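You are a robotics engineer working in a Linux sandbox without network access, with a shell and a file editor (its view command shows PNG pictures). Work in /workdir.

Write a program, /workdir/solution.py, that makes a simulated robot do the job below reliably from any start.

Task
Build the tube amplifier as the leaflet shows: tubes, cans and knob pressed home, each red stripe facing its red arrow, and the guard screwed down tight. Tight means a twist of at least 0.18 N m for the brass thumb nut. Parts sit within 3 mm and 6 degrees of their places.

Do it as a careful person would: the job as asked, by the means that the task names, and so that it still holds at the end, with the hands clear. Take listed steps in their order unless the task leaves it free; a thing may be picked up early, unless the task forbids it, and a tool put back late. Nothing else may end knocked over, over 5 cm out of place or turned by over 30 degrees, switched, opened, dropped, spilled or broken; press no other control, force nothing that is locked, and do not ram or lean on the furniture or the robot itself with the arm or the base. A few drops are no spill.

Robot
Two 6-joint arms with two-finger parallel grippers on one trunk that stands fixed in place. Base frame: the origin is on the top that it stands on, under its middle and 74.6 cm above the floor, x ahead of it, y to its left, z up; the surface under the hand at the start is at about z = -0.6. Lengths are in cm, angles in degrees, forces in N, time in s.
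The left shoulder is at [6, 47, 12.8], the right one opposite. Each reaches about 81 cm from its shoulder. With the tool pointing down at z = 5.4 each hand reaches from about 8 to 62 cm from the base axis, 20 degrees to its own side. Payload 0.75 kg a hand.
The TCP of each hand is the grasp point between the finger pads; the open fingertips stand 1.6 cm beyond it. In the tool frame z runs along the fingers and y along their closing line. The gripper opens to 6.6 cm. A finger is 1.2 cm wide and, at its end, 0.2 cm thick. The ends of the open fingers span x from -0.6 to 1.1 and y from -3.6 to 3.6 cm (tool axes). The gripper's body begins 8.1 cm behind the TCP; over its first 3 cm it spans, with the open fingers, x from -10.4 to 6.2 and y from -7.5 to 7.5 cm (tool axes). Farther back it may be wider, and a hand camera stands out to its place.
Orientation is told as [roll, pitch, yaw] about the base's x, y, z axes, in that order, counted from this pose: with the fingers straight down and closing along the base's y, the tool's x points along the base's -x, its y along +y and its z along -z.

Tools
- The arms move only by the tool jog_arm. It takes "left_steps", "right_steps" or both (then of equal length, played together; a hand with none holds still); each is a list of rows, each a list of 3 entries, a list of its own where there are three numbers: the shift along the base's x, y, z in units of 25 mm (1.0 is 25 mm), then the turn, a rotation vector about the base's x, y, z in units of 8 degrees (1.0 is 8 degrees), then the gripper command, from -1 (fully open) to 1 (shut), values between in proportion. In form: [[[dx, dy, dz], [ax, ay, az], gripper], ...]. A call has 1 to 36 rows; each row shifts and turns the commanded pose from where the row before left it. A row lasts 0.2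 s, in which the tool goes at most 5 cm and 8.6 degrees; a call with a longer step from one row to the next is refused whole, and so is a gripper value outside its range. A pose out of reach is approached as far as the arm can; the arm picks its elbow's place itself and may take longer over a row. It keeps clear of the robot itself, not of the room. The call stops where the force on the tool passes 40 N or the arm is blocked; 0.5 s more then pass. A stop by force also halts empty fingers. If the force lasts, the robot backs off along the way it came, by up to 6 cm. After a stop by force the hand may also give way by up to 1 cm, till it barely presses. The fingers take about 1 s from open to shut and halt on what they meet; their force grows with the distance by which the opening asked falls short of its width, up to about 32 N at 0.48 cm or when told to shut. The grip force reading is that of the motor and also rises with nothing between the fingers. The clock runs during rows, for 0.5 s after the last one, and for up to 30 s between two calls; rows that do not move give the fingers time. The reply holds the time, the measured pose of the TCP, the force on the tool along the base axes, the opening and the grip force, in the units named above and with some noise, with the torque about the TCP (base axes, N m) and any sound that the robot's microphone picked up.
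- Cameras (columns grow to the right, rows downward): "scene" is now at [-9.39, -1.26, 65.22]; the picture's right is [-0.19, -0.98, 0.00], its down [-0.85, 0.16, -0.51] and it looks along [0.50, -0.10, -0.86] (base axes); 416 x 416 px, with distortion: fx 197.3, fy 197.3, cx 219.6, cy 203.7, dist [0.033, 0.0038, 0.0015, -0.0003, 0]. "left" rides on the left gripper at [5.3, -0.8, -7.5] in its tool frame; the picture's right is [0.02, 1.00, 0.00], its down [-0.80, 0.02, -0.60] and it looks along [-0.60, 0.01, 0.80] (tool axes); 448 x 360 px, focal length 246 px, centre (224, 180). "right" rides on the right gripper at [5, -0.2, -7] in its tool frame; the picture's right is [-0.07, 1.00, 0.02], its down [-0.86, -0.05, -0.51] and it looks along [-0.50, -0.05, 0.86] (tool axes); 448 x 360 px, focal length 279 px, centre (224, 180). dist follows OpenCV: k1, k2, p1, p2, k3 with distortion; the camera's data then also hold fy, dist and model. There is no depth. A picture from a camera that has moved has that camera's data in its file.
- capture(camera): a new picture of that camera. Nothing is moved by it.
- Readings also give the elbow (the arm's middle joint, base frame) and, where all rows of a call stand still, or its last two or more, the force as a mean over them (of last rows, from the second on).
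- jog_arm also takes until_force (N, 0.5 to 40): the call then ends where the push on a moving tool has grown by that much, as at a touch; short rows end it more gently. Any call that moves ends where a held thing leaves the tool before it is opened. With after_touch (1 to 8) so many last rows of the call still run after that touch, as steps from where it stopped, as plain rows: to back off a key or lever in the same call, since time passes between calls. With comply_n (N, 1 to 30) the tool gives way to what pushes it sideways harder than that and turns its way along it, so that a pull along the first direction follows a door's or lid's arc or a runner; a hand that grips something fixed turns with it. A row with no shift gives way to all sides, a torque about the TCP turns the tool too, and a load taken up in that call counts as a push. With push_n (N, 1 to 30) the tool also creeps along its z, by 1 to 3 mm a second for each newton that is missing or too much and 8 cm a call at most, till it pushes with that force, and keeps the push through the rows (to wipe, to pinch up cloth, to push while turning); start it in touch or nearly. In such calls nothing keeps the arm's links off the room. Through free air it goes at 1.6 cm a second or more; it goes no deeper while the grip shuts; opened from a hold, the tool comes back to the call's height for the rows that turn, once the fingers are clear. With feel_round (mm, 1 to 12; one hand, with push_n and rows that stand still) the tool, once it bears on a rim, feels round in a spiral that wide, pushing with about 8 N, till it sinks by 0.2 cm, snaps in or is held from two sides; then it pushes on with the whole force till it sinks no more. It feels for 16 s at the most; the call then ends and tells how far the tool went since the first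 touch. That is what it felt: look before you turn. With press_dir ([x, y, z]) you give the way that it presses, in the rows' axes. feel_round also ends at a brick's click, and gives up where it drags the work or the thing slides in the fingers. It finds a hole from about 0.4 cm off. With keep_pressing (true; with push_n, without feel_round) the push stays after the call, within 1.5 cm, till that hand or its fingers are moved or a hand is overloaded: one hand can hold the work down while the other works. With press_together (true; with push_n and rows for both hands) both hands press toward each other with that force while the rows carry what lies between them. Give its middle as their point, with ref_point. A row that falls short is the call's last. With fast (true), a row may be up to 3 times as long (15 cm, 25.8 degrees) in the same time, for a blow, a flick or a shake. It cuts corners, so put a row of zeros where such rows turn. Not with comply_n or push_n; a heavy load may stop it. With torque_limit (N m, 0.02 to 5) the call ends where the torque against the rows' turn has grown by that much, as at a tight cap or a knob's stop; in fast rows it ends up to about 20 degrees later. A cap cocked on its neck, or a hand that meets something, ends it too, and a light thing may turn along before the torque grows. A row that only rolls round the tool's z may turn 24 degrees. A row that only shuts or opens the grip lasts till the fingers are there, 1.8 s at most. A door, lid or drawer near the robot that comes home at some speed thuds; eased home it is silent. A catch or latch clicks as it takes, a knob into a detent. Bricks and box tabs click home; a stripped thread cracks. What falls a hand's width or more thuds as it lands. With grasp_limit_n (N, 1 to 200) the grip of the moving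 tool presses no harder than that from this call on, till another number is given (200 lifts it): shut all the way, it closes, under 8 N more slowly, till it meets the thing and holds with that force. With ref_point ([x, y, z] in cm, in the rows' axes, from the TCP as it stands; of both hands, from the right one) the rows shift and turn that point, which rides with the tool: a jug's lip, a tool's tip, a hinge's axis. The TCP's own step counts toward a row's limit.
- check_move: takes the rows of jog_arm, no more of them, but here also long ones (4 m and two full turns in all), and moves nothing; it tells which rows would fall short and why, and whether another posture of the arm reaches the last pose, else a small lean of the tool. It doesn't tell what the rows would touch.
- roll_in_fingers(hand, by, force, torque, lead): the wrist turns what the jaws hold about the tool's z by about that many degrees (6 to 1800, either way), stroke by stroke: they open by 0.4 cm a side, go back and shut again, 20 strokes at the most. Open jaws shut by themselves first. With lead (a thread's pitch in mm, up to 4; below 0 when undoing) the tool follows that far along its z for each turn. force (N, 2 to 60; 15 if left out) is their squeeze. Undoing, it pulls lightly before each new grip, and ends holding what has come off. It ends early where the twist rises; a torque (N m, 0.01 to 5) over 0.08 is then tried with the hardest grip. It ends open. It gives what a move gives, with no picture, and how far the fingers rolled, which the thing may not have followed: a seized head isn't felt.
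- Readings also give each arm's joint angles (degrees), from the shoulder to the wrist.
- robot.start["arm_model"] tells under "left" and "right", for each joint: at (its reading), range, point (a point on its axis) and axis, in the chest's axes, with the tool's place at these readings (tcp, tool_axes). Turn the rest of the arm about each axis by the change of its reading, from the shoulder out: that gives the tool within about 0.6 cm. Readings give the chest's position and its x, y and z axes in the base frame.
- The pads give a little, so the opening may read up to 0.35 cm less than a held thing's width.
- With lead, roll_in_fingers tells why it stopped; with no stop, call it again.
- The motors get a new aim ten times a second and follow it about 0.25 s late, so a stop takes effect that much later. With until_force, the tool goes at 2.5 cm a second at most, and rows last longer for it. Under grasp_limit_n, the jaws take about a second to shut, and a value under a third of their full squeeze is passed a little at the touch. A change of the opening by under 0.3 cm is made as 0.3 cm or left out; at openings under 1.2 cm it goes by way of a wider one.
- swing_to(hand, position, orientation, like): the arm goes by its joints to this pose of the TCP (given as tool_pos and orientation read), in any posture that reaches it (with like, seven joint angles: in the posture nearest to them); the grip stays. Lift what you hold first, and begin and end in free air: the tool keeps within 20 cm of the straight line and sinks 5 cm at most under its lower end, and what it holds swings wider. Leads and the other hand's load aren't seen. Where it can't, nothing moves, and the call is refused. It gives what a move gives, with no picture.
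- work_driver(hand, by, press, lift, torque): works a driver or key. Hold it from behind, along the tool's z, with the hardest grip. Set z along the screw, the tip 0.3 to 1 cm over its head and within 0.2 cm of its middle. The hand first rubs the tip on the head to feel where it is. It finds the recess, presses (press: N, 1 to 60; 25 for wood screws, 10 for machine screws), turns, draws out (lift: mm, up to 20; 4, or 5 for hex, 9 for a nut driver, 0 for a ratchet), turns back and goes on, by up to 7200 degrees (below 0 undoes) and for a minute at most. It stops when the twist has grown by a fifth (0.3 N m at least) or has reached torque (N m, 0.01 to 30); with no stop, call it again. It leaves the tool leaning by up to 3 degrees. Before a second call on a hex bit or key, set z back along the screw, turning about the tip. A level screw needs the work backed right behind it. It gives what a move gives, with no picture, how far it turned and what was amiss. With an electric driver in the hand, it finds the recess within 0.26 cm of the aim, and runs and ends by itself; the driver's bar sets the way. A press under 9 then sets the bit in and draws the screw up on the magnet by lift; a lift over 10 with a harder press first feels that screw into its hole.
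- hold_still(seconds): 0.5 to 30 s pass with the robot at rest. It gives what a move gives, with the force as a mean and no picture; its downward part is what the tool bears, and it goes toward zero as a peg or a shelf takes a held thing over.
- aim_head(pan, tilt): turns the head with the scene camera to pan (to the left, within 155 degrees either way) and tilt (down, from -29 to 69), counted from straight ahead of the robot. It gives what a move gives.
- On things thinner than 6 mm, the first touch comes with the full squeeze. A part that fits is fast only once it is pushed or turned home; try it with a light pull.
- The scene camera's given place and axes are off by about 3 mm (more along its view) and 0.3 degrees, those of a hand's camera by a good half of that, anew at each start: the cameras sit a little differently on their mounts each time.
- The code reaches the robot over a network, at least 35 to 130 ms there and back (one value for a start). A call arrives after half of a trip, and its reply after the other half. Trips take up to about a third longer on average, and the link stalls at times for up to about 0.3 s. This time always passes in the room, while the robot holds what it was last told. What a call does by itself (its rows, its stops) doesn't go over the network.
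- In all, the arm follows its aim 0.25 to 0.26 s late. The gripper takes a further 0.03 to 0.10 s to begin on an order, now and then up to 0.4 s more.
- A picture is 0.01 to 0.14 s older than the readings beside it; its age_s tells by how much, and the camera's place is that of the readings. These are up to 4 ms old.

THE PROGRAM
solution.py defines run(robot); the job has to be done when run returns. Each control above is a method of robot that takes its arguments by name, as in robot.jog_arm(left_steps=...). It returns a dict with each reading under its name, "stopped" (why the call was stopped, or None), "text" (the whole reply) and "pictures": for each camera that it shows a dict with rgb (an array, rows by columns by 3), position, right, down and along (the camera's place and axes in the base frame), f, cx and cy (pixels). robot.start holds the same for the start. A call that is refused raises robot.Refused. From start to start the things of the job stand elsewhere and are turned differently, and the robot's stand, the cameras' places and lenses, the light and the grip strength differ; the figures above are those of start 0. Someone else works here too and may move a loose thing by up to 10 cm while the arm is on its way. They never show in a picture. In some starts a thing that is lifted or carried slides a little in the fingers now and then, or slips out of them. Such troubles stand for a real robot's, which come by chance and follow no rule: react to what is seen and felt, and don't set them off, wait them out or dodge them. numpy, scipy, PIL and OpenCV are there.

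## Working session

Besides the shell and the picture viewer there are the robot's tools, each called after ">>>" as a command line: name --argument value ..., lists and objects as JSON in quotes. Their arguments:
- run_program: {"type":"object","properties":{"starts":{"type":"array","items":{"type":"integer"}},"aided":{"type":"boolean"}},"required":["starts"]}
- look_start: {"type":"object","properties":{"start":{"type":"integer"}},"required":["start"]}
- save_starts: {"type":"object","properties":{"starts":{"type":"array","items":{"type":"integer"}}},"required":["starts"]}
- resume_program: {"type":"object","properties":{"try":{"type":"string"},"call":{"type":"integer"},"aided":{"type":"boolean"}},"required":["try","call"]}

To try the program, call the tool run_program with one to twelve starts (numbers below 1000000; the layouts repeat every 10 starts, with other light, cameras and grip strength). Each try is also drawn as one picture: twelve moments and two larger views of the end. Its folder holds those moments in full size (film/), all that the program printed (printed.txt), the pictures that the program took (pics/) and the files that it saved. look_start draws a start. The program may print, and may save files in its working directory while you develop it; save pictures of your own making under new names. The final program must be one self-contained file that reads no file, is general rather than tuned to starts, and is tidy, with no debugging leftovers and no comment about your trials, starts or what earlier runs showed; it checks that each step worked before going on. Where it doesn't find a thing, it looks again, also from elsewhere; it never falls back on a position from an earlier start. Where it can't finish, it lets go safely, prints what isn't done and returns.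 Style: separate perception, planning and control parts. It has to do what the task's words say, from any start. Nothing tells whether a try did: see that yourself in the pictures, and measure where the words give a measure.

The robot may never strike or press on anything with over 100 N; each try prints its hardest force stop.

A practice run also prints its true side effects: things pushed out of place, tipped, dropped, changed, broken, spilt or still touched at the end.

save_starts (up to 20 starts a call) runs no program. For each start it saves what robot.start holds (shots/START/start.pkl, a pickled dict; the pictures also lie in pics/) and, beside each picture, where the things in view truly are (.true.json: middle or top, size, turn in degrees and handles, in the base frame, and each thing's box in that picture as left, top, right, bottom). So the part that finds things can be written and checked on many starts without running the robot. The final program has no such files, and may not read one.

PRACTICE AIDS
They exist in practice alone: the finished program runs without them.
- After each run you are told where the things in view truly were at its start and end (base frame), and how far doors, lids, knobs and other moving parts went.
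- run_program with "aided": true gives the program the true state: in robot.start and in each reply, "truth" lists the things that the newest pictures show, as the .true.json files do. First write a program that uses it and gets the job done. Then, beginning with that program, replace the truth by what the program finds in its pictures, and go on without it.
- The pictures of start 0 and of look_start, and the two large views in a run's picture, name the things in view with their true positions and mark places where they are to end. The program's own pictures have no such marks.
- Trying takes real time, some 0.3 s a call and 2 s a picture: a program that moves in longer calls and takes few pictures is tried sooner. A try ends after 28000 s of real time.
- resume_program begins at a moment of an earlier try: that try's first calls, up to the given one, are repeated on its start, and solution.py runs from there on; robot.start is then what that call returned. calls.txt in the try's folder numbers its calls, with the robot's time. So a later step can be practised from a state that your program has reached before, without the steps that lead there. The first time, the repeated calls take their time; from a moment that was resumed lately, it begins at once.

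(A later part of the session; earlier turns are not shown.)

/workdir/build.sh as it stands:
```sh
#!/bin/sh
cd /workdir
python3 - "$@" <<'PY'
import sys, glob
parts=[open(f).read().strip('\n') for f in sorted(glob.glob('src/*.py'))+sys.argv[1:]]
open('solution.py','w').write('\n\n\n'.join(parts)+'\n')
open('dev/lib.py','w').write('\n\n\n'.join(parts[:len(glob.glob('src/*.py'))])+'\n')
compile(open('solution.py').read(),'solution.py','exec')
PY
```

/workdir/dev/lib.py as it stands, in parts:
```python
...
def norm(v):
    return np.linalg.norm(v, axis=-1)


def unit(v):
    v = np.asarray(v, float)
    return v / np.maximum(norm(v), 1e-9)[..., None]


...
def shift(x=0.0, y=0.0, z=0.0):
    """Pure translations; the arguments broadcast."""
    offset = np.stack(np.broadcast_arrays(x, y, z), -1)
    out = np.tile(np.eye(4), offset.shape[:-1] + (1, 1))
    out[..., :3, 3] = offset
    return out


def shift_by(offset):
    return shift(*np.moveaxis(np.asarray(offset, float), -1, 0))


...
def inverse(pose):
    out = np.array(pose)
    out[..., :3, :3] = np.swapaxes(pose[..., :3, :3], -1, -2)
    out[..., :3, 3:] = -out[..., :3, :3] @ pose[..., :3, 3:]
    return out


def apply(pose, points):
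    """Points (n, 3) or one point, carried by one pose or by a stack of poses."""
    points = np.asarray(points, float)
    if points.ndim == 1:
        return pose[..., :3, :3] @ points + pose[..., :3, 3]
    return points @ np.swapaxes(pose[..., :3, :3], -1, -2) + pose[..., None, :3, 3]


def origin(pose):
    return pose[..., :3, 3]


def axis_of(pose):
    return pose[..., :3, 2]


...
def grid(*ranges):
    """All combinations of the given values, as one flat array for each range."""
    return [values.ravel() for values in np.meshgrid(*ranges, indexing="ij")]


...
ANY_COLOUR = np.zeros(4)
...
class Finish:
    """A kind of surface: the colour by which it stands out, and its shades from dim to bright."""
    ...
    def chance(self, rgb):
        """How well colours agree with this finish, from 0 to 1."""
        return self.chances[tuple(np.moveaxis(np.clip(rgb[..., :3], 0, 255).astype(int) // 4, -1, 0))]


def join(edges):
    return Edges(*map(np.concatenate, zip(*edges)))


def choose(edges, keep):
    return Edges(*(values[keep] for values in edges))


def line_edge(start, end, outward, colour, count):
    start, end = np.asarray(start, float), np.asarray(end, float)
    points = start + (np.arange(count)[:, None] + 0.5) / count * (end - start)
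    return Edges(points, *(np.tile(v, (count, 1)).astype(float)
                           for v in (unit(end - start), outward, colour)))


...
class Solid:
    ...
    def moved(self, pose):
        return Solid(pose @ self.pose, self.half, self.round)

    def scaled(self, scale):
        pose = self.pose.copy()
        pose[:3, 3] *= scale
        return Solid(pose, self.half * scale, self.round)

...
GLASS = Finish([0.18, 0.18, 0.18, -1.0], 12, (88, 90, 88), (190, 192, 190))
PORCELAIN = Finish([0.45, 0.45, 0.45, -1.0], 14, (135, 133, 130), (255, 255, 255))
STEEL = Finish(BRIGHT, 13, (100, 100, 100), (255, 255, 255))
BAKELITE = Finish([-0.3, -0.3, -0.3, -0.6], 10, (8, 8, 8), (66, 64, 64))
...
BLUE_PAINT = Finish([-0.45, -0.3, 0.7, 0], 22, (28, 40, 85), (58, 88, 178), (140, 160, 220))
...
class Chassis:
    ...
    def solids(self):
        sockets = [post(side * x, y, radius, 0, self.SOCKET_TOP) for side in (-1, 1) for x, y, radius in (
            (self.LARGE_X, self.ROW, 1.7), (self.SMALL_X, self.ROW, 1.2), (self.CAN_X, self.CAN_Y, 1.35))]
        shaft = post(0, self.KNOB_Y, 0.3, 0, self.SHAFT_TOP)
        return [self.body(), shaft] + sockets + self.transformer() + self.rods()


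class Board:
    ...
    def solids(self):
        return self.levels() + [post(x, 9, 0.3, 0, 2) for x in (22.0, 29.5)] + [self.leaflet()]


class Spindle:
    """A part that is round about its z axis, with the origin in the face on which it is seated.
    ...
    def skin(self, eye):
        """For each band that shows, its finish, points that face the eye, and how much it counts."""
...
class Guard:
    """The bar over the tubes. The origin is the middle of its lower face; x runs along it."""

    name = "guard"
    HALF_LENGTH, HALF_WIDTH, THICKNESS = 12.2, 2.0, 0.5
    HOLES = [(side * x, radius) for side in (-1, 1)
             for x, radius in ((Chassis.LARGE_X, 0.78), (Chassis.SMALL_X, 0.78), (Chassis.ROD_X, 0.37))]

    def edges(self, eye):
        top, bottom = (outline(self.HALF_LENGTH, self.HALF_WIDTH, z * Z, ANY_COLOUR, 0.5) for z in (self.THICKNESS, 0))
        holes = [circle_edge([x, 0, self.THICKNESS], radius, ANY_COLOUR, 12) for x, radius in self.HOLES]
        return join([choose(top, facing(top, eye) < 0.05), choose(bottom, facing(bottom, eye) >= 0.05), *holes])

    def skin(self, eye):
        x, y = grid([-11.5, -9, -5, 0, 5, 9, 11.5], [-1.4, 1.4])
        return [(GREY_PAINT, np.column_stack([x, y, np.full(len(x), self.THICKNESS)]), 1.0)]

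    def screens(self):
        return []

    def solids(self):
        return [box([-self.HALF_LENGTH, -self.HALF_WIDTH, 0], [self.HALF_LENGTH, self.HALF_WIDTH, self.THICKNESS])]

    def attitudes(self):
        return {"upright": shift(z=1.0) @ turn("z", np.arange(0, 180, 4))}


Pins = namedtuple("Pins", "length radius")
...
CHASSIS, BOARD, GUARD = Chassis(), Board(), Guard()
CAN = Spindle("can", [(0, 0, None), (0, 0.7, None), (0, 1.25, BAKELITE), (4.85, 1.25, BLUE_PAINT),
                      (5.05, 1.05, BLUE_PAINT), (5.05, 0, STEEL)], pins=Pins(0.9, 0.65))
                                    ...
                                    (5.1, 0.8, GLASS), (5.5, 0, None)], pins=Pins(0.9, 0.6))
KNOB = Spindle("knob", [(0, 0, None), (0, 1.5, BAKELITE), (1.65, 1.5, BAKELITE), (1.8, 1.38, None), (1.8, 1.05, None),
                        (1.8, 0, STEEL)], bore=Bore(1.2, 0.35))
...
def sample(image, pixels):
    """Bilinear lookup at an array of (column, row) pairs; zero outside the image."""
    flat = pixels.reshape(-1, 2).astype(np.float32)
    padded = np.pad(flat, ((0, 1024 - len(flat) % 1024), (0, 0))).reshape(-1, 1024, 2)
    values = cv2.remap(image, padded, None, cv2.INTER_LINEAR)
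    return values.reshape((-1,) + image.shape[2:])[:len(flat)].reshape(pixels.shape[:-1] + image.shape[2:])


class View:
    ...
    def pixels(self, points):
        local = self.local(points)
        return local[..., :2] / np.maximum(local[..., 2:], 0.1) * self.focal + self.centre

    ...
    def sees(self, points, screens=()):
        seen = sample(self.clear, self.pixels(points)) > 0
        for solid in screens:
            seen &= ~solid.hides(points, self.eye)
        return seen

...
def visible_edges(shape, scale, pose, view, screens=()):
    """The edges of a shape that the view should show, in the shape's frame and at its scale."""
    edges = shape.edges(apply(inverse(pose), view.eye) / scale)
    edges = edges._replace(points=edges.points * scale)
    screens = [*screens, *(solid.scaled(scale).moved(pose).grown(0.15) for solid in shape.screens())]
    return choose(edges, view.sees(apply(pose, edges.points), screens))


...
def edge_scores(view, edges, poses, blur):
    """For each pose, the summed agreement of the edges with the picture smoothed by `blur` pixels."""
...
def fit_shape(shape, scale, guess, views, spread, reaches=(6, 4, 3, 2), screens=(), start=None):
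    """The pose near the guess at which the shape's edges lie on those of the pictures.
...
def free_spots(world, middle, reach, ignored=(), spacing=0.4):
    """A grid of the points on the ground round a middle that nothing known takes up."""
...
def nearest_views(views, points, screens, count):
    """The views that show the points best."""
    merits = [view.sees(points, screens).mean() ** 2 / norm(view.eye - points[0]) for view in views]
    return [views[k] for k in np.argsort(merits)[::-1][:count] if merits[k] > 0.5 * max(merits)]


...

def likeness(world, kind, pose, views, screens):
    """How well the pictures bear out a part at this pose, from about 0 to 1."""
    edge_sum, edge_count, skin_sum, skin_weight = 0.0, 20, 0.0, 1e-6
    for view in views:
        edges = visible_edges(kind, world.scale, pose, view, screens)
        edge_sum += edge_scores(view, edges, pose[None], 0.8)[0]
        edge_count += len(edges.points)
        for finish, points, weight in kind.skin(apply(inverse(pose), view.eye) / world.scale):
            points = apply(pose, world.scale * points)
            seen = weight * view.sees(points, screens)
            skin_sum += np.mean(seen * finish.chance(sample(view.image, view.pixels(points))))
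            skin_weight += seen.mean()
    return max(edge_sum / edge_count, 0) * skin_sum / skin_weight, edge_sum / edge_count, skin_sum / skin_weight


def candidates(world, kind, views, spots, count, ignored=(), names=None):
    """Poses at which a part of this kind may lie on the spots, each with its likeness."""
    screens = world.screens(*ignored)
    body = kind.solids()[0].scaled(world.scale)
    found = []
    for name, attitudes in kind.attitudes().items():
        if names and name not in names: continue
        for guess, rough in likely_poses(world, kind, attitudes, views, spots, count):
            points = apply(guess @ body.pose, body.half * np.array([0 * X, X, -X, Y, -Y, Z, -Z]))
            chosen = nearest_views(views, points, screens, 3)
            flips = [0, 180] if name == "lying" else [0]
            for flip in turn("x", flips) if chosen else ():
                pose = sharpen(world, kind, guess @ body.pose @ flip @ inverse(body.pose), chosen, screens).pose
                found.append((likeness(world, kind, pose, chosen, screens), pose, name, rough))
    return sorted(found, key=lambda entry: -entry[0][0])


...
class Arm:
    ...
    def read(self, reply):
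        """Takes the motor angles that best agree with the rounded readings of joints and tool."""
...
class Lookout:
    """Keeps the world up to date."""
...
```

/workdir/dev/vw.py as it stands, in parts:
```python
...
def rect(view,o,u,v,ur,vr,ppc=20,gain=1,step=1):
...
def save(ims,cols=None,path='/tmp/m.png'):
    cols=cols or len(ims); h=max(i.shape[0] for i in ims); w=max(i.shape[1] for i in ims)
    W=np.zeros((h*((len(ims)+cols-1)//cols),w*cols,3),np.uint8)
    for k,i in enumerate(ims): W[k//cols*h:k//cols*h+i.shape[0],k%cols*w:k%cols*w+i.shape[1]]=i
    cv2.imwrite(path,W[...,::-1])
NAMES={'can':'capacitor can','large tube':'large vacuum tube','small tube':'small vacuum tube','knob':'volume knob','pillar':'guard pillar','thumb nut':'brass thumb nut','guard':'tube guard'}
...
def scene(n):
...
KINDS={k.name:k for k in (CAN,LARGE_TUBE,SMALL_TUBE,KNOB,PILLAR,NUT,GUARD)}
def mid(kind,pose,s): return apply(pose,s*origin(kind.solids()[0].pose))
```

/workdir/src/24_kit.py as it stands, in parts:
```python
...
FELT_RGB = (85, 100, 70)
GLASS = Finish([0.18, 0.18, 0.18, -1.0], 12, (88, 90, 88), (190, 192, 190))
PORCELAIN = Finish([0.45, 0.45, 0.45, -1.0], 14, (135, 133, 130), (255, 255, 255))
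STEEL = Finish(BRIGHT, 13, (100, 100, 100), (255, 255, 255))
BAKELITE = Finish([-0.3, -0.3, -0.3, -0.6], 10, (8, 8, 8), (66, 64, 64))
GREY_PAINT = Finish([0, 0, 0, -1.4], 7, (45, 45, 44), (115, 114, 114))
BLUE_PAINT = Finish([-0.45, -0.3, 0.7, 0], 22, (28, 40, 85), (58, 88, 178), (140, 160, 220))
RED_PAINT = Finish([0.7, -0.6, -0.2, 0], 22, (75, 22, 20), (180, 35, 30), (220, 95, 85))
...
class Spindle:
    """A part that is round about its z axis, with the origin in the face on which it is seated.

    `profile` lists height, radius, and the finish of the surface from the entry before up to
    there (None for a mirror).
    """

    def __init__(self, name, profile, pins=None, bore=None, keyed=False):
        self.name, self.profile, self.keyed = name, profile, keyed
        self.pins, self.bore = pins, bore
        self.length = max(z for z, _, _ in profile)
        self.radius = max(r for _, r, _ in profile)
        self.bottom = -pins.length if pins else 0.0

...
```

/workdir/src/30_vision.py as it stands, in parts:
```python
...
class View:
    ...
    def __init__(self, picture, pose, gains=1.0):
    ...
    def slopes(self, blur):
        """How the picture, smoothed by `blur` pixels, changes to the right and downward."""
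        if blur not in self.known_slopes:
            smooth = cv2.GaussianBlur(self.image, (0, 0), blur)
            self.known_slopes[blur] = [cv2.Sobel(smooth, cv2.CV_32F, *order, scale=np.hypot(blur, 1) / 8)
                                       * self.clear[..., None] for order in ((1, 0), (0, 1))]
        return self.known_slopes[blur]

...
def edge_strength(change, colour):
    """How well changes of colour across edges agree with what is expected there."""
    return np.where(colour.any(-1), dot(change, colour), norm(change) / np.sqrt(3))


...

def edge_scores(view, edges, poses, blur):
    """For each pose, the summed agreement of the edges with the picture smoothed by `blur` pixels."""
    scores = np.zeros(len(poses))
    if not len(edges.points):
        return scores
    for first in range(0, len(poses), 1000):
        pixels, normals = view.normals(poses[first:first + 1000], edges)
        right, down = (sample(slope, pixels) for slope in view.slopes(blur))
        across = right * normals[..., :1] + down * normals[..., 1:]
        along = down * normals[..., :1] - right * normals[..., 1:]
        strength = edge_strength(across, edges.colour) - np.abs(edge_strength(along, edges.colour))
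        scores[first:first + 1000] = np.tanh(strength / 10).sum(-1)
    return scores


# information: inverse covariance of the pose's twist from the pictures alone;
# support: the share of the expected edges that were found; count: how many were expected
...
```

View /tmp/m.png

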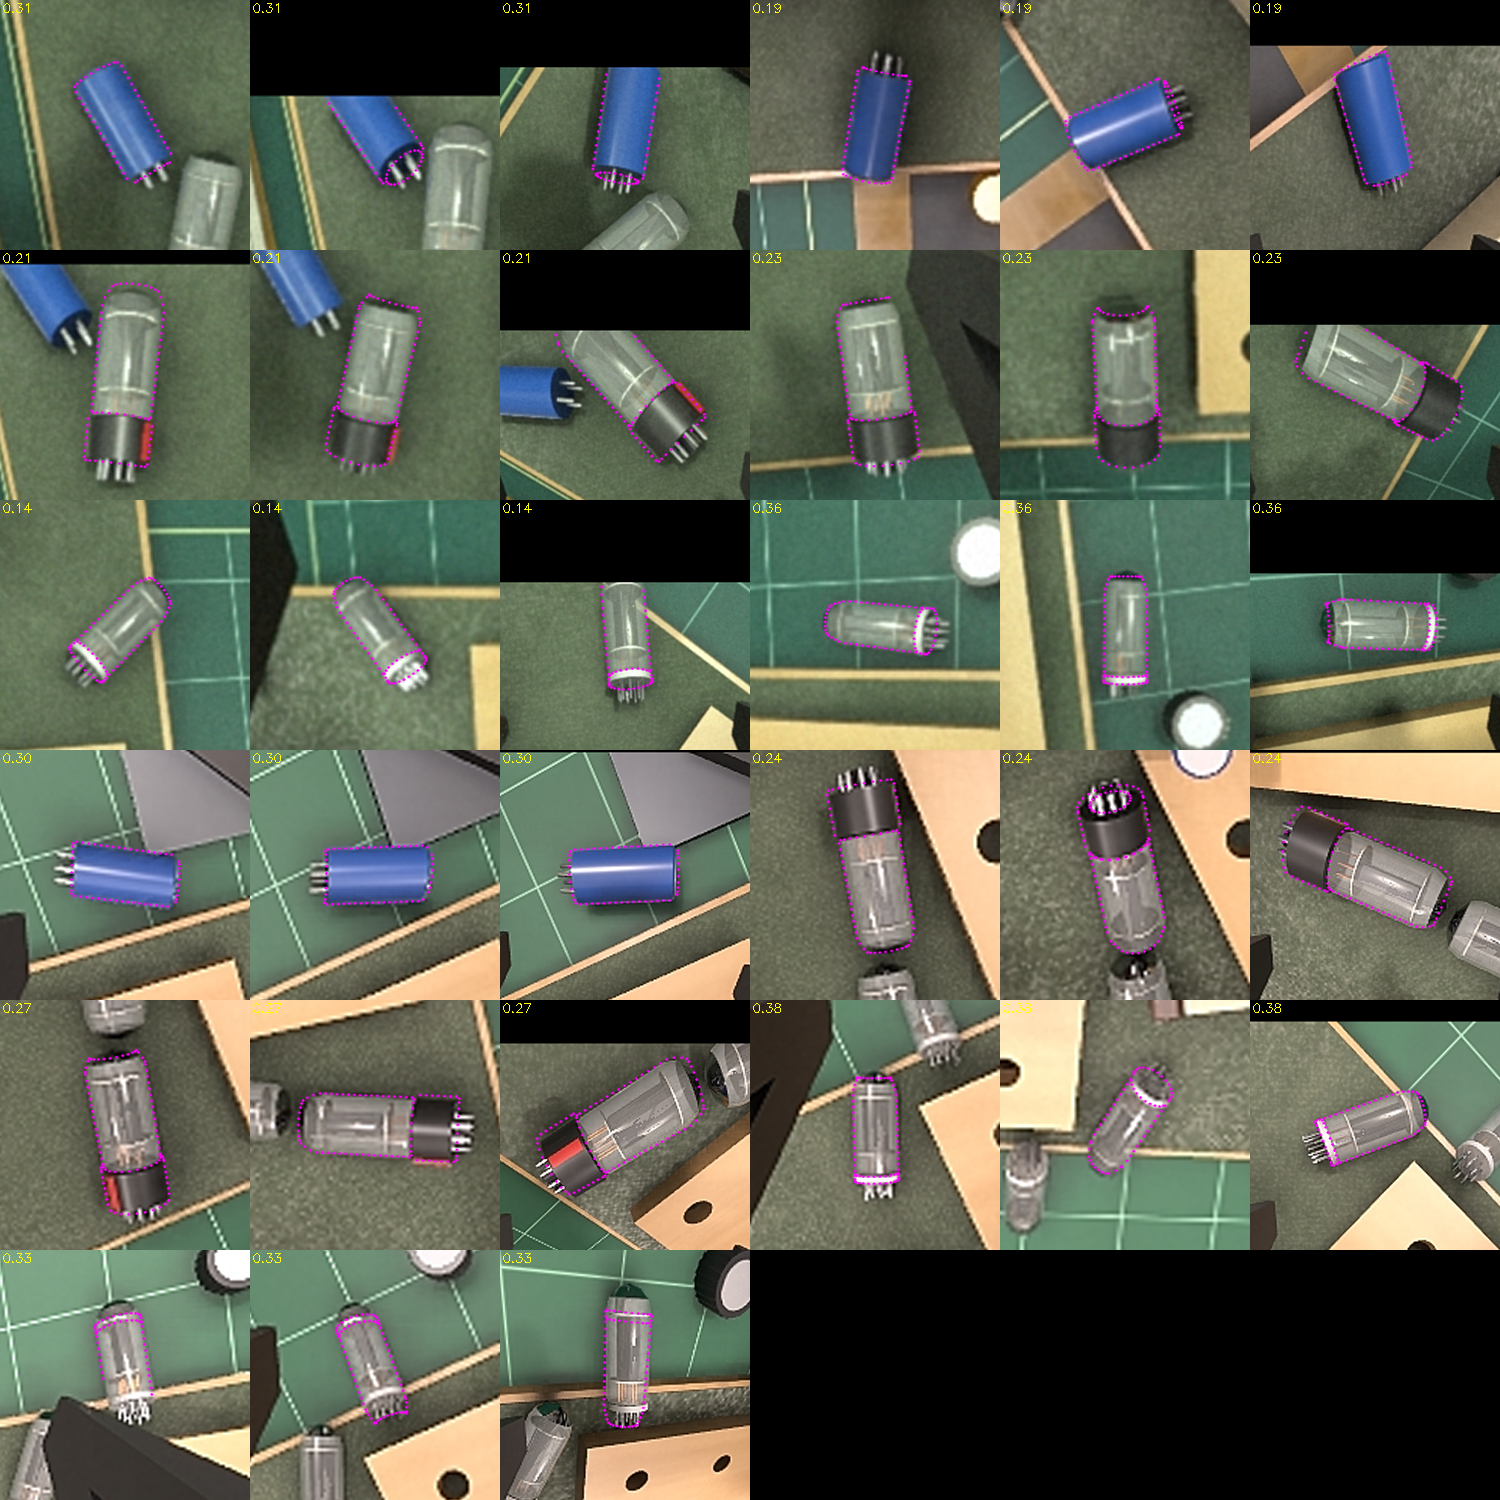

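```bash
cd /workdir/dev; cat > h5.py <<'E'
from vw import *
import sys,time
out={}
for n in range(10):
    V,W,T,off=scene(n); S=[v for v in V if v.info['tag']=='survey']
    spots=free_spots(W,Lookout.WORK_MIDDLE,Lookout.WORK_REACH)
    for name in ('can','large tube','small tube'):
        k=KINDS[name]
        C=candidates(W,k,S,spots,6,names=['lying'])
        tr=np.array([t['centre'] for t in T if t['name']==NAMES[name] and t['tilt']>50])+off
        for c in tr:
            for (l,e,sk),pose,att,r in C:
                if norm(c-mid(k,pose,W.scale))<1.8:
                    for v in V:
                        eye=apply(inverse(pose),v.eye)
                        if v.sees(apply(pose,np.array([-Z,k.length*Z,2*Z]))).all() and abs(eye[2]-2)/norm(eye)<0.13 and norm(eye)<27:
                            p=fit_shape(k,W.scale,pose,[v],[.1,.1,.2,1,1,1],(3,2,2)).pose
                            ax=axis_of(p); side=unit(np.cross(ax,v.eye-origin(p)))
                            v.rgb=np.clip(v.rgb*1.2,0,255).astype(np.uint8)
                            out.setdefault(name,[]).append((cv2.Laplacian(v.rgb,cv2.CV_32F).std()/norm(eye),rect(v,origin(p),ax*W.scale,side*W.scale,(-1.5,8.5),(-2,2),50)))
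                    break
ims=[]
for name,L in out.items():
    print(name,len(L)); L.sort(key=lambda e:-e[0])
    ims+=[np.median([e[1] for e in L],0).astype(np.uint8)]+[e[1] for e in L[:5]]
save(ims,3)
E
python3 h5.py
```

```text
large tube 7
small tube 12
can 11
```

View /tmp/m.png

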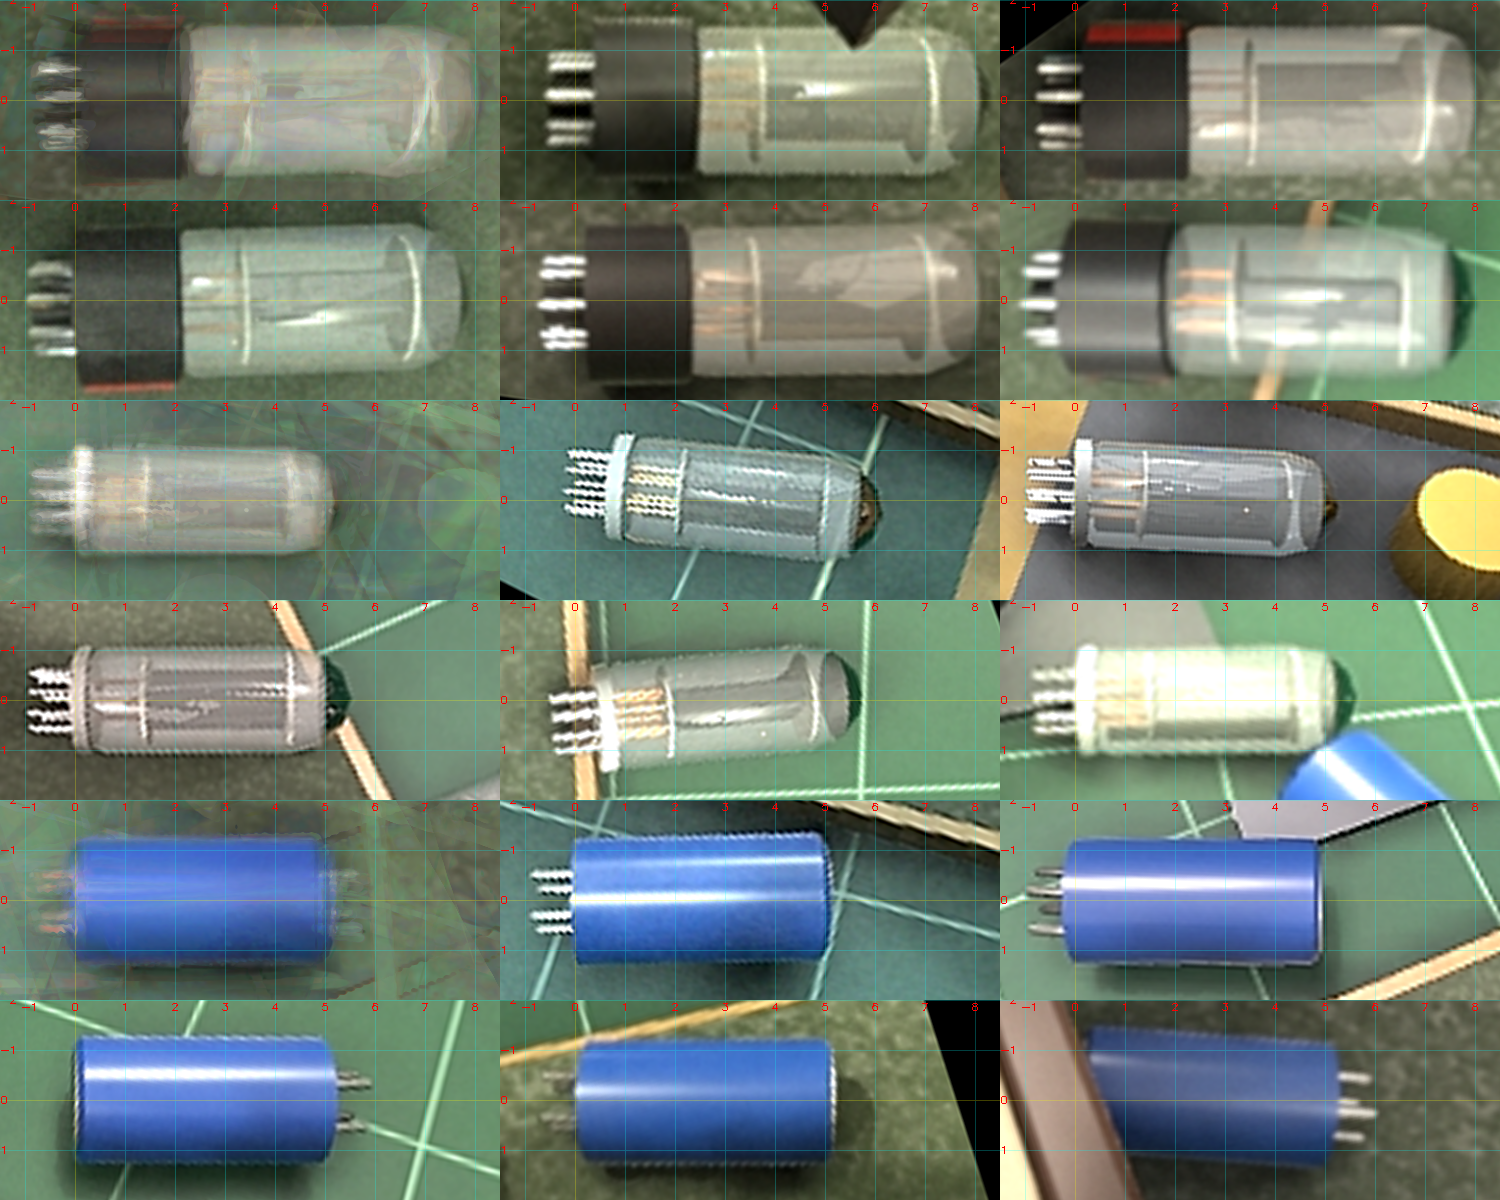

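```bash
cd /workdir && python3 - <<'E'
p='src/24_kit.py'; s=open(p).read()
a=s.index('CAN = Spindle'); b=s.index('KNOB = Spindle')
s=s[:a]+'''CAN = Spindle("can", [(0, 0, None), (0, 1.25, None), (4.8, 1.25, BLUE_PAINT), (4.9, 1.1, BLUE_PAINT), (4.9, 0, STEEL)],
              pins=Pins(0.8, 0.65))
LARGE_TUBE = Spindle("large tube", [(0, 0, None), (0, 1.55, None), (2.0, 1.55, BAKELITE), (2.0, 1.47, GLASS),
                                    (6.9, 1.47, GLASS), (7.5, 1.08, GLASS), (7.9, 0, None)],
                     pins=Pins(0.8, 0.9), keyed=True)
SMALL_TUBE = Spindle("small tube", [(0, 0, None), (0, 1.07, None), (0.3, 1.05, PORCELAIN), (4.4, 1.03, GLASS),
                                    (4.95, 0.78, GLASS), (5.45, 0, None)], pins=Pins(0.8, 0.62))
'''+s[b:]
open(p,'w').write(s)
p='src/32_finding.py'; s=open(p).read()
a=s.index('def likeness('); b=s.index('def candidates(')
s=s[:a]+'''def pin_stripes(view, kind, scale, pose, screens):
    """Short lines along a part's pins, as far as they show in the view."""
    eye = apply(inverse(pose), view.eye)
    across = unit(np.cross(Z, eye))
    lines = join([line_edge(scale * (offset * across + kind.bottom * Z), scale * (offset * across - 0.1 * Z),
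                            across, ANY_COLOUR, 3) for offset in np.linspace(-1, 1, 11) * kind.pins.radius])
    return choose(lines, view.sees(apply(pose, lines.points), [*screens, kind.solids()[0].scaled(scale).moved(pose)]))


def likeness(world, kind, pose, views, screens):
    """How well the pictures bear out a part at this pose, from about 0 to 1: the product of what
    its outline, its colours and its pins say."""
    sums, counts = np.array([0.0, 0.0, 3.0]), np.array([15.0, 1e-6, 6.0])
    for view in views:
        poses = shift_by(np.column_stack(grid(*[np.linspace(-0.14, 0.14, 5)] * 2)) @ view.pose[:3, :2].T) @ pose
        edges = visible_edges(kind, world.scale, pose, view, screens)
        scores = edge_scores(view, edges, poses, 0.8)
        best = poses[np.argmax(scores)]
        sums[0] += scores.max()
        counts[0] += len(edges.points)
        for finish, points, weight in kind.skin(apply(inverse(best), view.eye) / world.scale):
            points = apply(best, world.scale * points)
            seen = weight * view.sees(points, screens)
            sums[1] += np.mean(seen * finish.chance(sample(view.image, view.pixels(points))))
            counts[1] += seen.mean()
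        if kind.pins:
            stripes = pin_stripes(view, kind, world.scale, best, screens)
            sums[2] += edge_scores(view, stripes, best[None], 0.3)[0]
            counts[2] += len(stripes.points)
    outline, colours, pins = np.maximum(sums / counts, 0)
    return outline * colours * min(0.4 + 1.5 * pins, 1), outline, colours, pins


'''+s[b:]
open(p,'w').write(s)
p='src/24_kit.py'; s=open(p).read()
s=s.replace('''    name = "guard"
''','''    name, pins, keyed = "guard", None, False
''')
open(p,'w').write(s)
E
./build.sh; cd dev; cat > h3.py <<'E'
from vw import *
import sys,time
COL={}
for n in map(int,sys.argv[1].split(',')):
    V,W,T,off=scene(n); S=[v for v in V if v.info['tag']=='survey']
    spots=free_spots(W,Lookout.WORK_MIDDLE,Lookout.WORK_REACH)
    for name in (sys.argv[2].split(',') if len(sys.argv)>2 else KINDS):
        k=KINDS[name]; t0=time.time()
        C=candidates(W,k,S,spots,8,names=['lying'] if getattr(k,'pins',0) else ['upright'])
        tr=np.array([t['centre'] for t in T if t['name']==NAMES[name]])+off
        line=''; nf=0; seen={}
        for (l,e,sk,pi),pose,att,r in C:
            d=norm(tr-mid(k,pose,W.scale)); i=d.argmin()
            if d.min()<3:
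                if i not in seen:
                    seen[i]=[axis_of(pose)]; line+=f' T{i}:{l:.2f}({e:.2f},{sk:.2f},{pi:.2f})'
                    for v in nearest_views(S,tr[i][None],[],3):
                        for f,pts,w in k.skin(apply(inverse(pose),v.eye)):
                            P=apply(pose,pts*W.scale); COL.setdefault(f,[]).append(sample(v.image,v.pixels(P))[v.sees(P),:3])
                elif len(seen[i])<2 and seen[i][0]@axis_of(pose)<0: seen[i].append(0); line+=f' flip{i}:{l:.2f}({pi:.2f})'
            elif nf<1: nf+=1; m=mid(k,pose,W.scale); line+=f' F[{m[0]:.0f},{m[1]:.0f}]:{l:.2f}({e:.2f},{sk:.2f},{pi:.2f})'
        print(n,name[:5],line)
import lib
for nm,f in vars(lib).items():
    if isinstance(f,Finish) and f in COL:
        c=np.concatenate(COL[f]); c=c[np.argsort(c.sum(1))]; print(nm,[ (tuple(p.mean(0).round().astype(int).tolist())) for p in np.array_split(c,8)], (c-c.mean(1,keepdims=True)).std(0))
E
python3 h3.py 0,1,2,3,4,5,6,7,8,9 "can,large tube,small tube"
```

```text
0 can  T0:0.54(0.67,0.82,0.50) T1:0.39(0.68,0.57,0.59) flip0:0.13(0.00) flip1:0.11(0.00)
0 large  T1:0.24(0.42,0.79,0.20) T0:0.20(0.28,0.73,0.42) flip1:0.08(0.06) flip0:0.06(0.00) F[15,-40]:0.05(0.09,0.66,0.26)
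0 small  T1:0.45(0.61,0.94,0.26) F[45,12]:0.17(0.26,0.87,0.22) flip1:0.13(0.00) T0:0.12(0.35,0.60,0.12) flip0:0.04(0.02)
1 can  T0:0.39(0.66,0.65,0.33) T1:0.38(0.48,0.78,0.44) flip1:0.18(0.00) flip0:0.16(0.00)
1 large  T0:0.23(0.35,0.85,0.25) T1:0.15(0.22,0.69,0.39) F[15,-40]:0.10(0.27,0.60,0.14) flip0:0.07(0.12) flip1:0.03(0.00)
1 small  T1:0.29(0.56,0.86,0.14) F[41,44]:0.22(0.25,0.89,0.39) T0:0.16(0.49,0.84,0.00) flip1:0.14(0.00) flip0:0.12(0.00)
2 can  T0:0.52(0.73,0.71,0.53) T1:0.43(0.60,0.72,0.52) flip0:0.15(0.00) flip1:0.15(0.00)
2 large  T0:0.32(0.42,0.76,0.60) T1:0.22(0.40,0.81,0.20) flip0:0.08(0.06) flip1:0.06(0.00) F[16,54]:0.06(0.14,0.78,0.09)
2 small  T1:0.53(0.59,0.92,0.38) T0:0.18(0.51,0.82,0.02) F[7,43]:0.13(0.17,0.75,0.50) flip1:0.13(0.00) flip0:0.08(0.00)
3 can  T1:0.30(0.53,0.56,0.41) T0:0.20(0.65,0.55,0.10) flip1:0.16(0.00) flip0:0.11(0.31)
3 large  T0:0.28(0.45,0.91,0.18) T1:0.15(0.35,0.65,0.18) flip0:0.11(0.05) flip1:0.10(0.04) F[16,54]:0.03(0.07,0.81,0.05)
3 small  T1:0.19(0.22,0.86,0.50) T0:0.18(0.49,0.87,0.02) flip1:0.14(0.07) F[46,45]:0.13(0.35,0.96,0.00) flip0:0.12(0.00)
4 can  T0:0.52(0.70,0.82,0.33) T1:0.38(0.69,0.73,0.24) flip0:0.24(0.00) flip1:0.15(0.65)
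4 large  T1:0.28(0.45,0.78,0.27) T0:0.27(0.37,0.84,0.31) flip1:0.09(0.08) flip0:0.08(0.05) F[16,40]:0.07(0.13,0.60,0.35)
4 small  T0:0.17(0.49,0.87,0.01) T1:0.17(0.48,0.87,0.00) flip1:0.13(0.00) F[42,46]:0.12(0.32,0.89,0.00) flip0:0.11(0.00)
5 can  T1:0.32(0.64,0.57,0.31) T0:0.26(0.52,0.54,0.34) flip0:0.19(0.00) flip1:0.14(0.00)
5 large  T0:0.35(0.45,0.82,0.37) T1:0.29(0.39,0.77,0.36) flip1:0.09(0.00) flip0:0.07(0.01) F[20,6]:0.02(0.10,0.39,0.03)
5 small  T0:0.21(0.48,0.82,0.09) T1:0.19(0.51,0.95,0.00) flip1:0.11(0.00) F[47,13]:0.10(0.29,0.88,0.00) flip0:0.10(0.00)
6 can  T1:0.58(0.73,0.79,0.45) T0:0.21(0.65,0.56,0.12) flip1:0.17(0.00) flip0:0.09(0.00)
6 large  T1:0.31(0.40,0.79,0.38) T0:0.24(0.45,0.67,0.27) flip1:0.22(0.29) F[15,-40]:0.08(0.19,0.75,0.12) flip0:0.08(0.05)
6 small  T0:0.24(0.54,0.94,0.04) T1:0.19(0.42,0.86,0.09) F[52,36]:0.14(0.26,0.81,0.16) flip0:0.10(0.00) flip1:0.08(0.00)
7 can  T1:0.47(0.64,0.73,0.40) T0:0.43(0.71,0.74,0.28) flip0:0.19(0.00) flip1:0.13(0.00)
7 large  T0:0.23(0.44,0.69,0.25) flip0:0.08(0.20) F[15,40]:0.06(0.15,0.59,0.21)
7 small  T0:0.13(0.47,0.69,0.00) T1:0.11(0.34,0.84,0.00) flip0:0.09(0.00) F[14,37]:0.08(0.23,0.74,0.07) flip1:0.08(0.00)
8 can  T1:0.35(0.72,0.48,0.56) flip1:0.13(0.00) F[16,37]:0.00(0.05,0.15,0.00)
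8 large  T0:0.24(0.33,0.76,0.37) T1:0.21(0.37,0.75,0.23) flip1:0.13(0.21) flip0:0.12(0.16) F[16,39]:0.07(0.15,0.68,0.20)
8 small  T0:0.26(0.53,0.93,0.08) T1:0.13(0.43,0.74,0.00) F[41,29]:0.12(0.34,0.82,0.03) flip1:0.12(0.00) flip0:0.11(0.00)
9 can  T1:0.44(0.68,0.64,0.51) T0:0.39(0.64,0.61,0.46) flip0:0.14(0.00) flip1:0.09(0.00)
9 large  T0:0.15(0.30,0.66,0.24) T1:0.13(0.26,0.64,0.26) flip0:0.10(0.08) F[8,44]:0.07(0.13,0.86,0.15) flip1:0.04(0.15)
9 small  T0:0.48(0.58,0.96,0.31) T1:0.45(0.52,0.89,0.38) flip0:0.15(0.00) F[15,37]:0.15(0.22,0.83,0.25) flip1:0.09(0.00)
GLASS [(80, 83, 76), (95, 100, 92), (103, 108, 100), (111, 115, 107), (118, 122, 114), (127, 130, 122), (136, 140, 132), (156, 159, 152)] [3.12 1.71 2.72]
PORCELAIN [(92, 98, 89), (119, 123, 115), (141, 146, 137), (159, 163, 157), (173, 176, 170), (181, 184, 181), (190, 193, 190), (206, 208, 205)] [3.24 2.05 3.01]
STEEL [(28, 53, 40), (28, 53, 40), (32, 54, 43), (45, 58, 51), (60, 63, 54), (60, 67, 59), (62, 69, 62), (82, 90, 90)] [5.96 3.9  4.12]
BAKELITE [(31, 30, 25), (39, 38, 34), (45, 44, 40), (52, 50, 46), (64, 56, 51), (74, 64, 61), (81, 77, 73), (104, 97, 93)] [10.7   5.15  5.73]
BLUE_PAINT [(33, 48, 76), (43, 62, 103), (48, 71, 119), (54, 78, 129), (56, 84, 144), (63, 92, 154), (75, 103, 165), (103, 127, 182)] [10.43  3.63 13.4 ]
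```

```bash
cd /workdir && python3 - <<'E'
p='src/30_vision.py'; s=open(p).read()
a=s.index('def edge_scores('); b=s.index('# information: inverse')
s=s[:a]+'''def edge_scores(view, edges, poses, blur):
    """For each pose, the summed agreement of the edges with the picture smoothed by `blur` pixels.
    Agreement on one side of the shape alone does not count."""
    scores = np.zeros(len(poses))
    for first in range(0, len(poses) if len(edges.points) else 0, 1000):
        pixels, normals = view.normals(poses[first:first + 1000], edges)
        right, down = (sample(slope, pixels) for slope in view.slopes(blur))
        across = right * normals[..., :1] + down * normals[..., 1:]
        along = down * normals[..., :1] - right * normals[..., 1:]
        agreement = np.tanh((edge_strength(across, edges.colour) - np.abs(edge_strength(along, edges.colour))) / 6)
        lopsided = ((agreement - agreement.mean(1, keepdims=True))[..., None] * normals).sum(1)
        scores[first:first + 1000] = agreement.sum(1) - norm(lopsided)
    return scores


'''+s[b:]
open(p,'w').write(s)
p='src/24_kit.py'; s=open(p).read()
s=s.replace('GLASS = Finish([0.18, 0.18, 0.18, -1.0], 12, (88, 90, 88), (190, 192, 190))','GLASS = Finish([0.18, 0.18, 0.18, -0.7], 13, (88, 92, 85), (190, 193, 187))')
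s=s.replace('10, (8, 8, 8), (66, 64, 64))','11, (8, 8, 8), (78, 75, 71))')
s=s.replace('(28, 40, 85), (58, 88, 178), (140, 160, 220))','(30, 45, 85), (56, 88, 165), (130, 150, 205))')
s=s.replace('''pins=Pins(0.8, 0.9), keyed=True)''','''pins=Pins(0.8, 0.9), wires=2.6, keyed=True)''').replace('pins=Pins(0.8, 0.62))','pins=Pins(0.8, 0.62), wires=0.85)')
s=s.replace("def __init__(self, name, profile, pins=None, bore=None, keyed=False):","def __init__(self, name, profile, pins=None, wires=None, bore=None, keyed=False):").replace("self.pins, self.bore = pins, bore","self.pins, self.wires, self.bore = pins, wires, bore")
s=s.replace('name, pins, keyed = "guard", None, False','name, pins, wires, keyed = "guard", None, None, False')
s=s.replace('''    there (None for a mirror).
''','''    there (None for a mirror). `wires` is the height at which copper wires show through glass.
''')
open(p,'w').write(s)
p='src/32_finding.py'; s=open(p).read()
s=s.replace("np.array([0.0, 0.0, 3.0]), np.array([15.0, 1e-6, 6.0])","np.array([0.0, 0.0, 2.0, 0.1]), np.array([15.0, 1e-6, 6.0, 0.1])")
s=s.replace('''    outline, colours, pins = np.maximum(sums / counts, 0)
    return outline * colours * min(0.4 + 1.5 * pins, 1), outline, colours, pins
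''','''        if kind.wires:
            points = apply(best @ shift(z=world.scale * (kind.wires + np.array([0, 2.0]))), 0.25 * np.r_[np.eye(3), -np.eye(3)])
            warmth = (sample(view.image, view.pixels(points)) @ [1, -0.5, -0.5, 0]).mean(1)
            seen = view.sees(points.reshape(-1, 3), screens).all()
            sums[3] += seen * np.tanh((warmth[0] - warmth[1]) / 6)
            counts[3] += seen
    outline, colours, pins, wires = np.maximum(sums / counts, 0)
    return outline * colours * min(0.5 + 1.5 * pins, 1) * (0.5 + 0.5 * wires), outline, colours, pins, wires
''')
open(p,'w').write(s)
E
./build.sh; cd dev; sed -i 's/(l,e,sk,pi),/(l,e,sk,pi,wi),/; s/{pi:.2f}/{pi:.2f},{wi:.1f}/g' h3.py; python3 h3.py 0,1,2,3,4,5,6,7,8,9 "can,large tube,small tube" | head -30
```

```text
0 can  T0:0.61(0.67,0.91,0.40,1.0) T1:0.55(0.74,0.75,0.67,1.0) flip1:0.21(0.00,1.0) flip0:0.17(0.00,1.0)
0 large  T1:0.23(0.42,0.88,0.20,0.5) T0:0.21(0.27,0.81,0.44,0.9) flip1:0.05(0.05,0.0) flip0:0.04(0.00,0.0) F[18,15]:0.02(0.10,0.44,0.18,0.0)
0 small  T1:0.51(0.65,0.97,0.29,0.7) T0:0.11(0.33,0.63,0.17,0.4) F[45,12]:0.10(0.13,0.91,0.38,0.7) flip1:0.07(0.00,0.0) flip0:0.02(0.00,0.0)
1 can  T0:0.53(0.70,0.82,0.28,1.0) T1:0.43(0.49,0.87,0.43,1.0) flip1:0.25(0.00,1.0) flip0:0.24(0.00,1.0)
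1 large  T0:0.20(0.37,0.91,0.27,0.3) T1:0.07(0.13,0.79,0.45,0.3) flip0:0.05(0.09,0.0) flip1:0.01(0.00,0.0) F[25,23]:0.01(0.04,0.57,0.33,0.2)
1 small  T1:0.27(0.53,0.86,0.18,0.5) T0:0.20(0.49,0.88,0.00,0.8) F[41,44]:0.16(0.19,0.91,0.46,0.9) flip1:0.09(0.00,0.3) flip0:0.06(0.00,0.0)
2 can  T0:0.63(0.77,0.82,0.49,1.0) T1:0.41(0.52,0.80,0.49,1.0) flip0:0.20(0.00,1.0) flip1:0.15(0.00,1.0)
2 large  T0:0.33(0.46,0.82,0.56,0.8) T1:0.27(0.43,0.86,0.23,0.7) flip0:0.07(0.04,0.4) flip1:0.06(0.00,0.3) F[10,46]:0.01(0.03,0.75,0.00,0.1)
2 small  T1:0.56(0.63,0.95,0.44,0.9) F[49,38]:0.12(0.22,0.86,0.17,0.7) flip1:0.08(0.00,0.1) T0:0.05(0.18,0.79,0.00,0.4) flip0:0.03(0.00,0.0)
3 can  T0:0.24(0.70,0.67,0.00,1.0) T1:0.23(0.59,0.77,0.00,1.0) flip1:0.21(0.04,1.0) flip0:0.14(0.00,1.0)
3 large  T0:0.23(0.45,0.95,0.24,0.2) T1:0.13(0.36,0.79,0.00,0.7) flip1:0.09(0.03,0.2) flip0:0.08(0.04,0.1) F[17,54]:0.00(0.01,0.38,0.10,0.1)
3 small  T0:0.18(0.45,0.91,0.02,0.7) T1:0.08(0.15,0.85,0.33,0.3) F[45,53]:0.07(0.24,0.95,0.00,0.3) flip0:0.07(0.00,0.1) flip1:0.05(0.06,0.0)
4 can  T0:0.66(0.74,0.90,0.33,1.0) T1:0.43(0.72,0.82,0.15,1.0) flip0:0.34(0.00,1.0) flip1:0.17(0.00,1.0)
4 large  T1:0.38(0.47,0.87,0.37,0.9) T0:0.27(0.37,0.88,0.26,0.8) flip1:0.08(0.03,0.3) flip0:0.06(0.02,0.2) F[17,21]:0.00(0.03,0.42,0.01,0.0)
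4 small  T1:0.22(0.53,0.90,0.00,0.8) T0:0.20(0.45,0.89,0.00,1.0) F[42,46]:0.11(0.26,0.91,0.00,0.8) flip1:0.09(0.00,0.5) flip0:0.06(0.00,0.1)
5 can  T1:0.47(0.67,0.70,0.34,1.0) T0:0.34(0.49,0.69,0.37,1.0) flip0:0.31(0.00,1.0) flip1:0.20(0.00,1.0) F[28,-7]:0.00(0.00,0.19,0.17,1.0)
5 large  T0:0.24(0.44,0.91,0.40,0.2) T1:0.21(0.40,0.82,0.19,0.6) flip1:0.13(0.00,0.7) flip0:0.05(0.02,0.6) F[19,6]:0.01(0.06,0.44,0.26,0.0)
5 small  T1:0.25(0.54,0.97,0.00,0.9) T0:0.15(0.39,0.86,0.01,0.7) flip1:0.08(0.00,0.4) F[47,14]:0.06(0.20,0.82,0.00,0.3) flip0:0.03(0.00,0.0)
6 can  T1:0.67(0.77,0.87,0.35,1.0) T0:0.29(0.68,0.64,0.11,1.0) flip1:0.24(0.00,1.0) flip0:0.14(0.00,1.0) F[22,56]:0.00(0.00,0.20,0.00,1.0)
6 large  T1:0.34(0.38,0.92,0.41,1.0) T0:0.32(0.43,0.80,0.36,0.8) flip1:0.18(0.24,0.3) flip0:0.06(0.05,0.2) F[24,-7]:0.00(0.01,0.71,0.24,0.1)
6 small  T0:0.23(0.58,0.92,0.00,0.7) T1:0.18(0.34,0.87,0.08,0.9) F[45,41]:0.13(0.36,0.84,0.00,0.7) flip0:0.08(0.00,0.0) flip1:0.03(0.00,0.0)
7 can  T1:0.50(0.63,0.78,0.36,1.0) T0:0.48(0.75,0.79,0.21,1.0) flip0:0.25(0.00,1.0) flip1:0.17(0.00,1.0)
7 large  T0:0.29(0.44,0.82,0.25,0.8) flip0:0.04(0.17,0.0) F[27,-13]:0.02(0.07,0.76,0.15,0.2)
7 small  T0:0.15(0.40,0.80,0.00,0.9) T1:0.12(0.35,0.86,0.00,0.6) F[44,45]:0.06(0.17,0.86,0.00,0.5) flip0:0.05(0.00,0.0) flip1:0.04(0.00,0.1)
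8 can  T1:0.54(0.80,0.67,0.58,1.0) flip1:0.30(0.00,1.0) T0:0.00(0.01,0.02,0.00,1.0) F[17,37]:0.00(0.00,0.25,0.00,1.0) flip0:0.00(0.00,1.0)
8 large  T0:0.22(0.32,0.81,0.42,0.8) T1:0.17(0.32,0.78,0.23,0.6) flip0:0.07(0.13,0.0) flip1:0.06(0.16,0.1) F[16,39]:0.00(0.00,0.65,0.20,0.1)
8 small  T0:0.25(0.55,0.93,0.10,0.5) T1:0.11(0.32,0.80,0.03,0.5) F[41,29]:0.09(0.22,0.87,0.06,0.7) flip1:0.07(0.00,0.0) flip0:0.06(0.00,0.0)
9 can  T1:0.61(0.72,0.85,0.48,1.0) T0:0.48(0.66,0.73,0.43,1.0) flip0:0.26(0.00,1.0) flip1:0.12(0.00,1.0)
9 large  T0:0.11(0.28,0.69,0.13,0.7) T1:0.10(0.17,0.75,0.27,0.7) flip0:0.09(0.09,0.3) flip1:0.03(0.13,0.1) F[7,42]:0.02(0.05,0.58,0.33,0.2)
9 small  T0:0.50(0.61,0.94,0.44,0.8) T1:0.44(0.57,0.88,0.36,0.8) F[40,24]:0.11(0.36,0.87,0.00,0.4) flip0:0.08(0.00,0.0) flip1:0.04(0.00,0.0)
```

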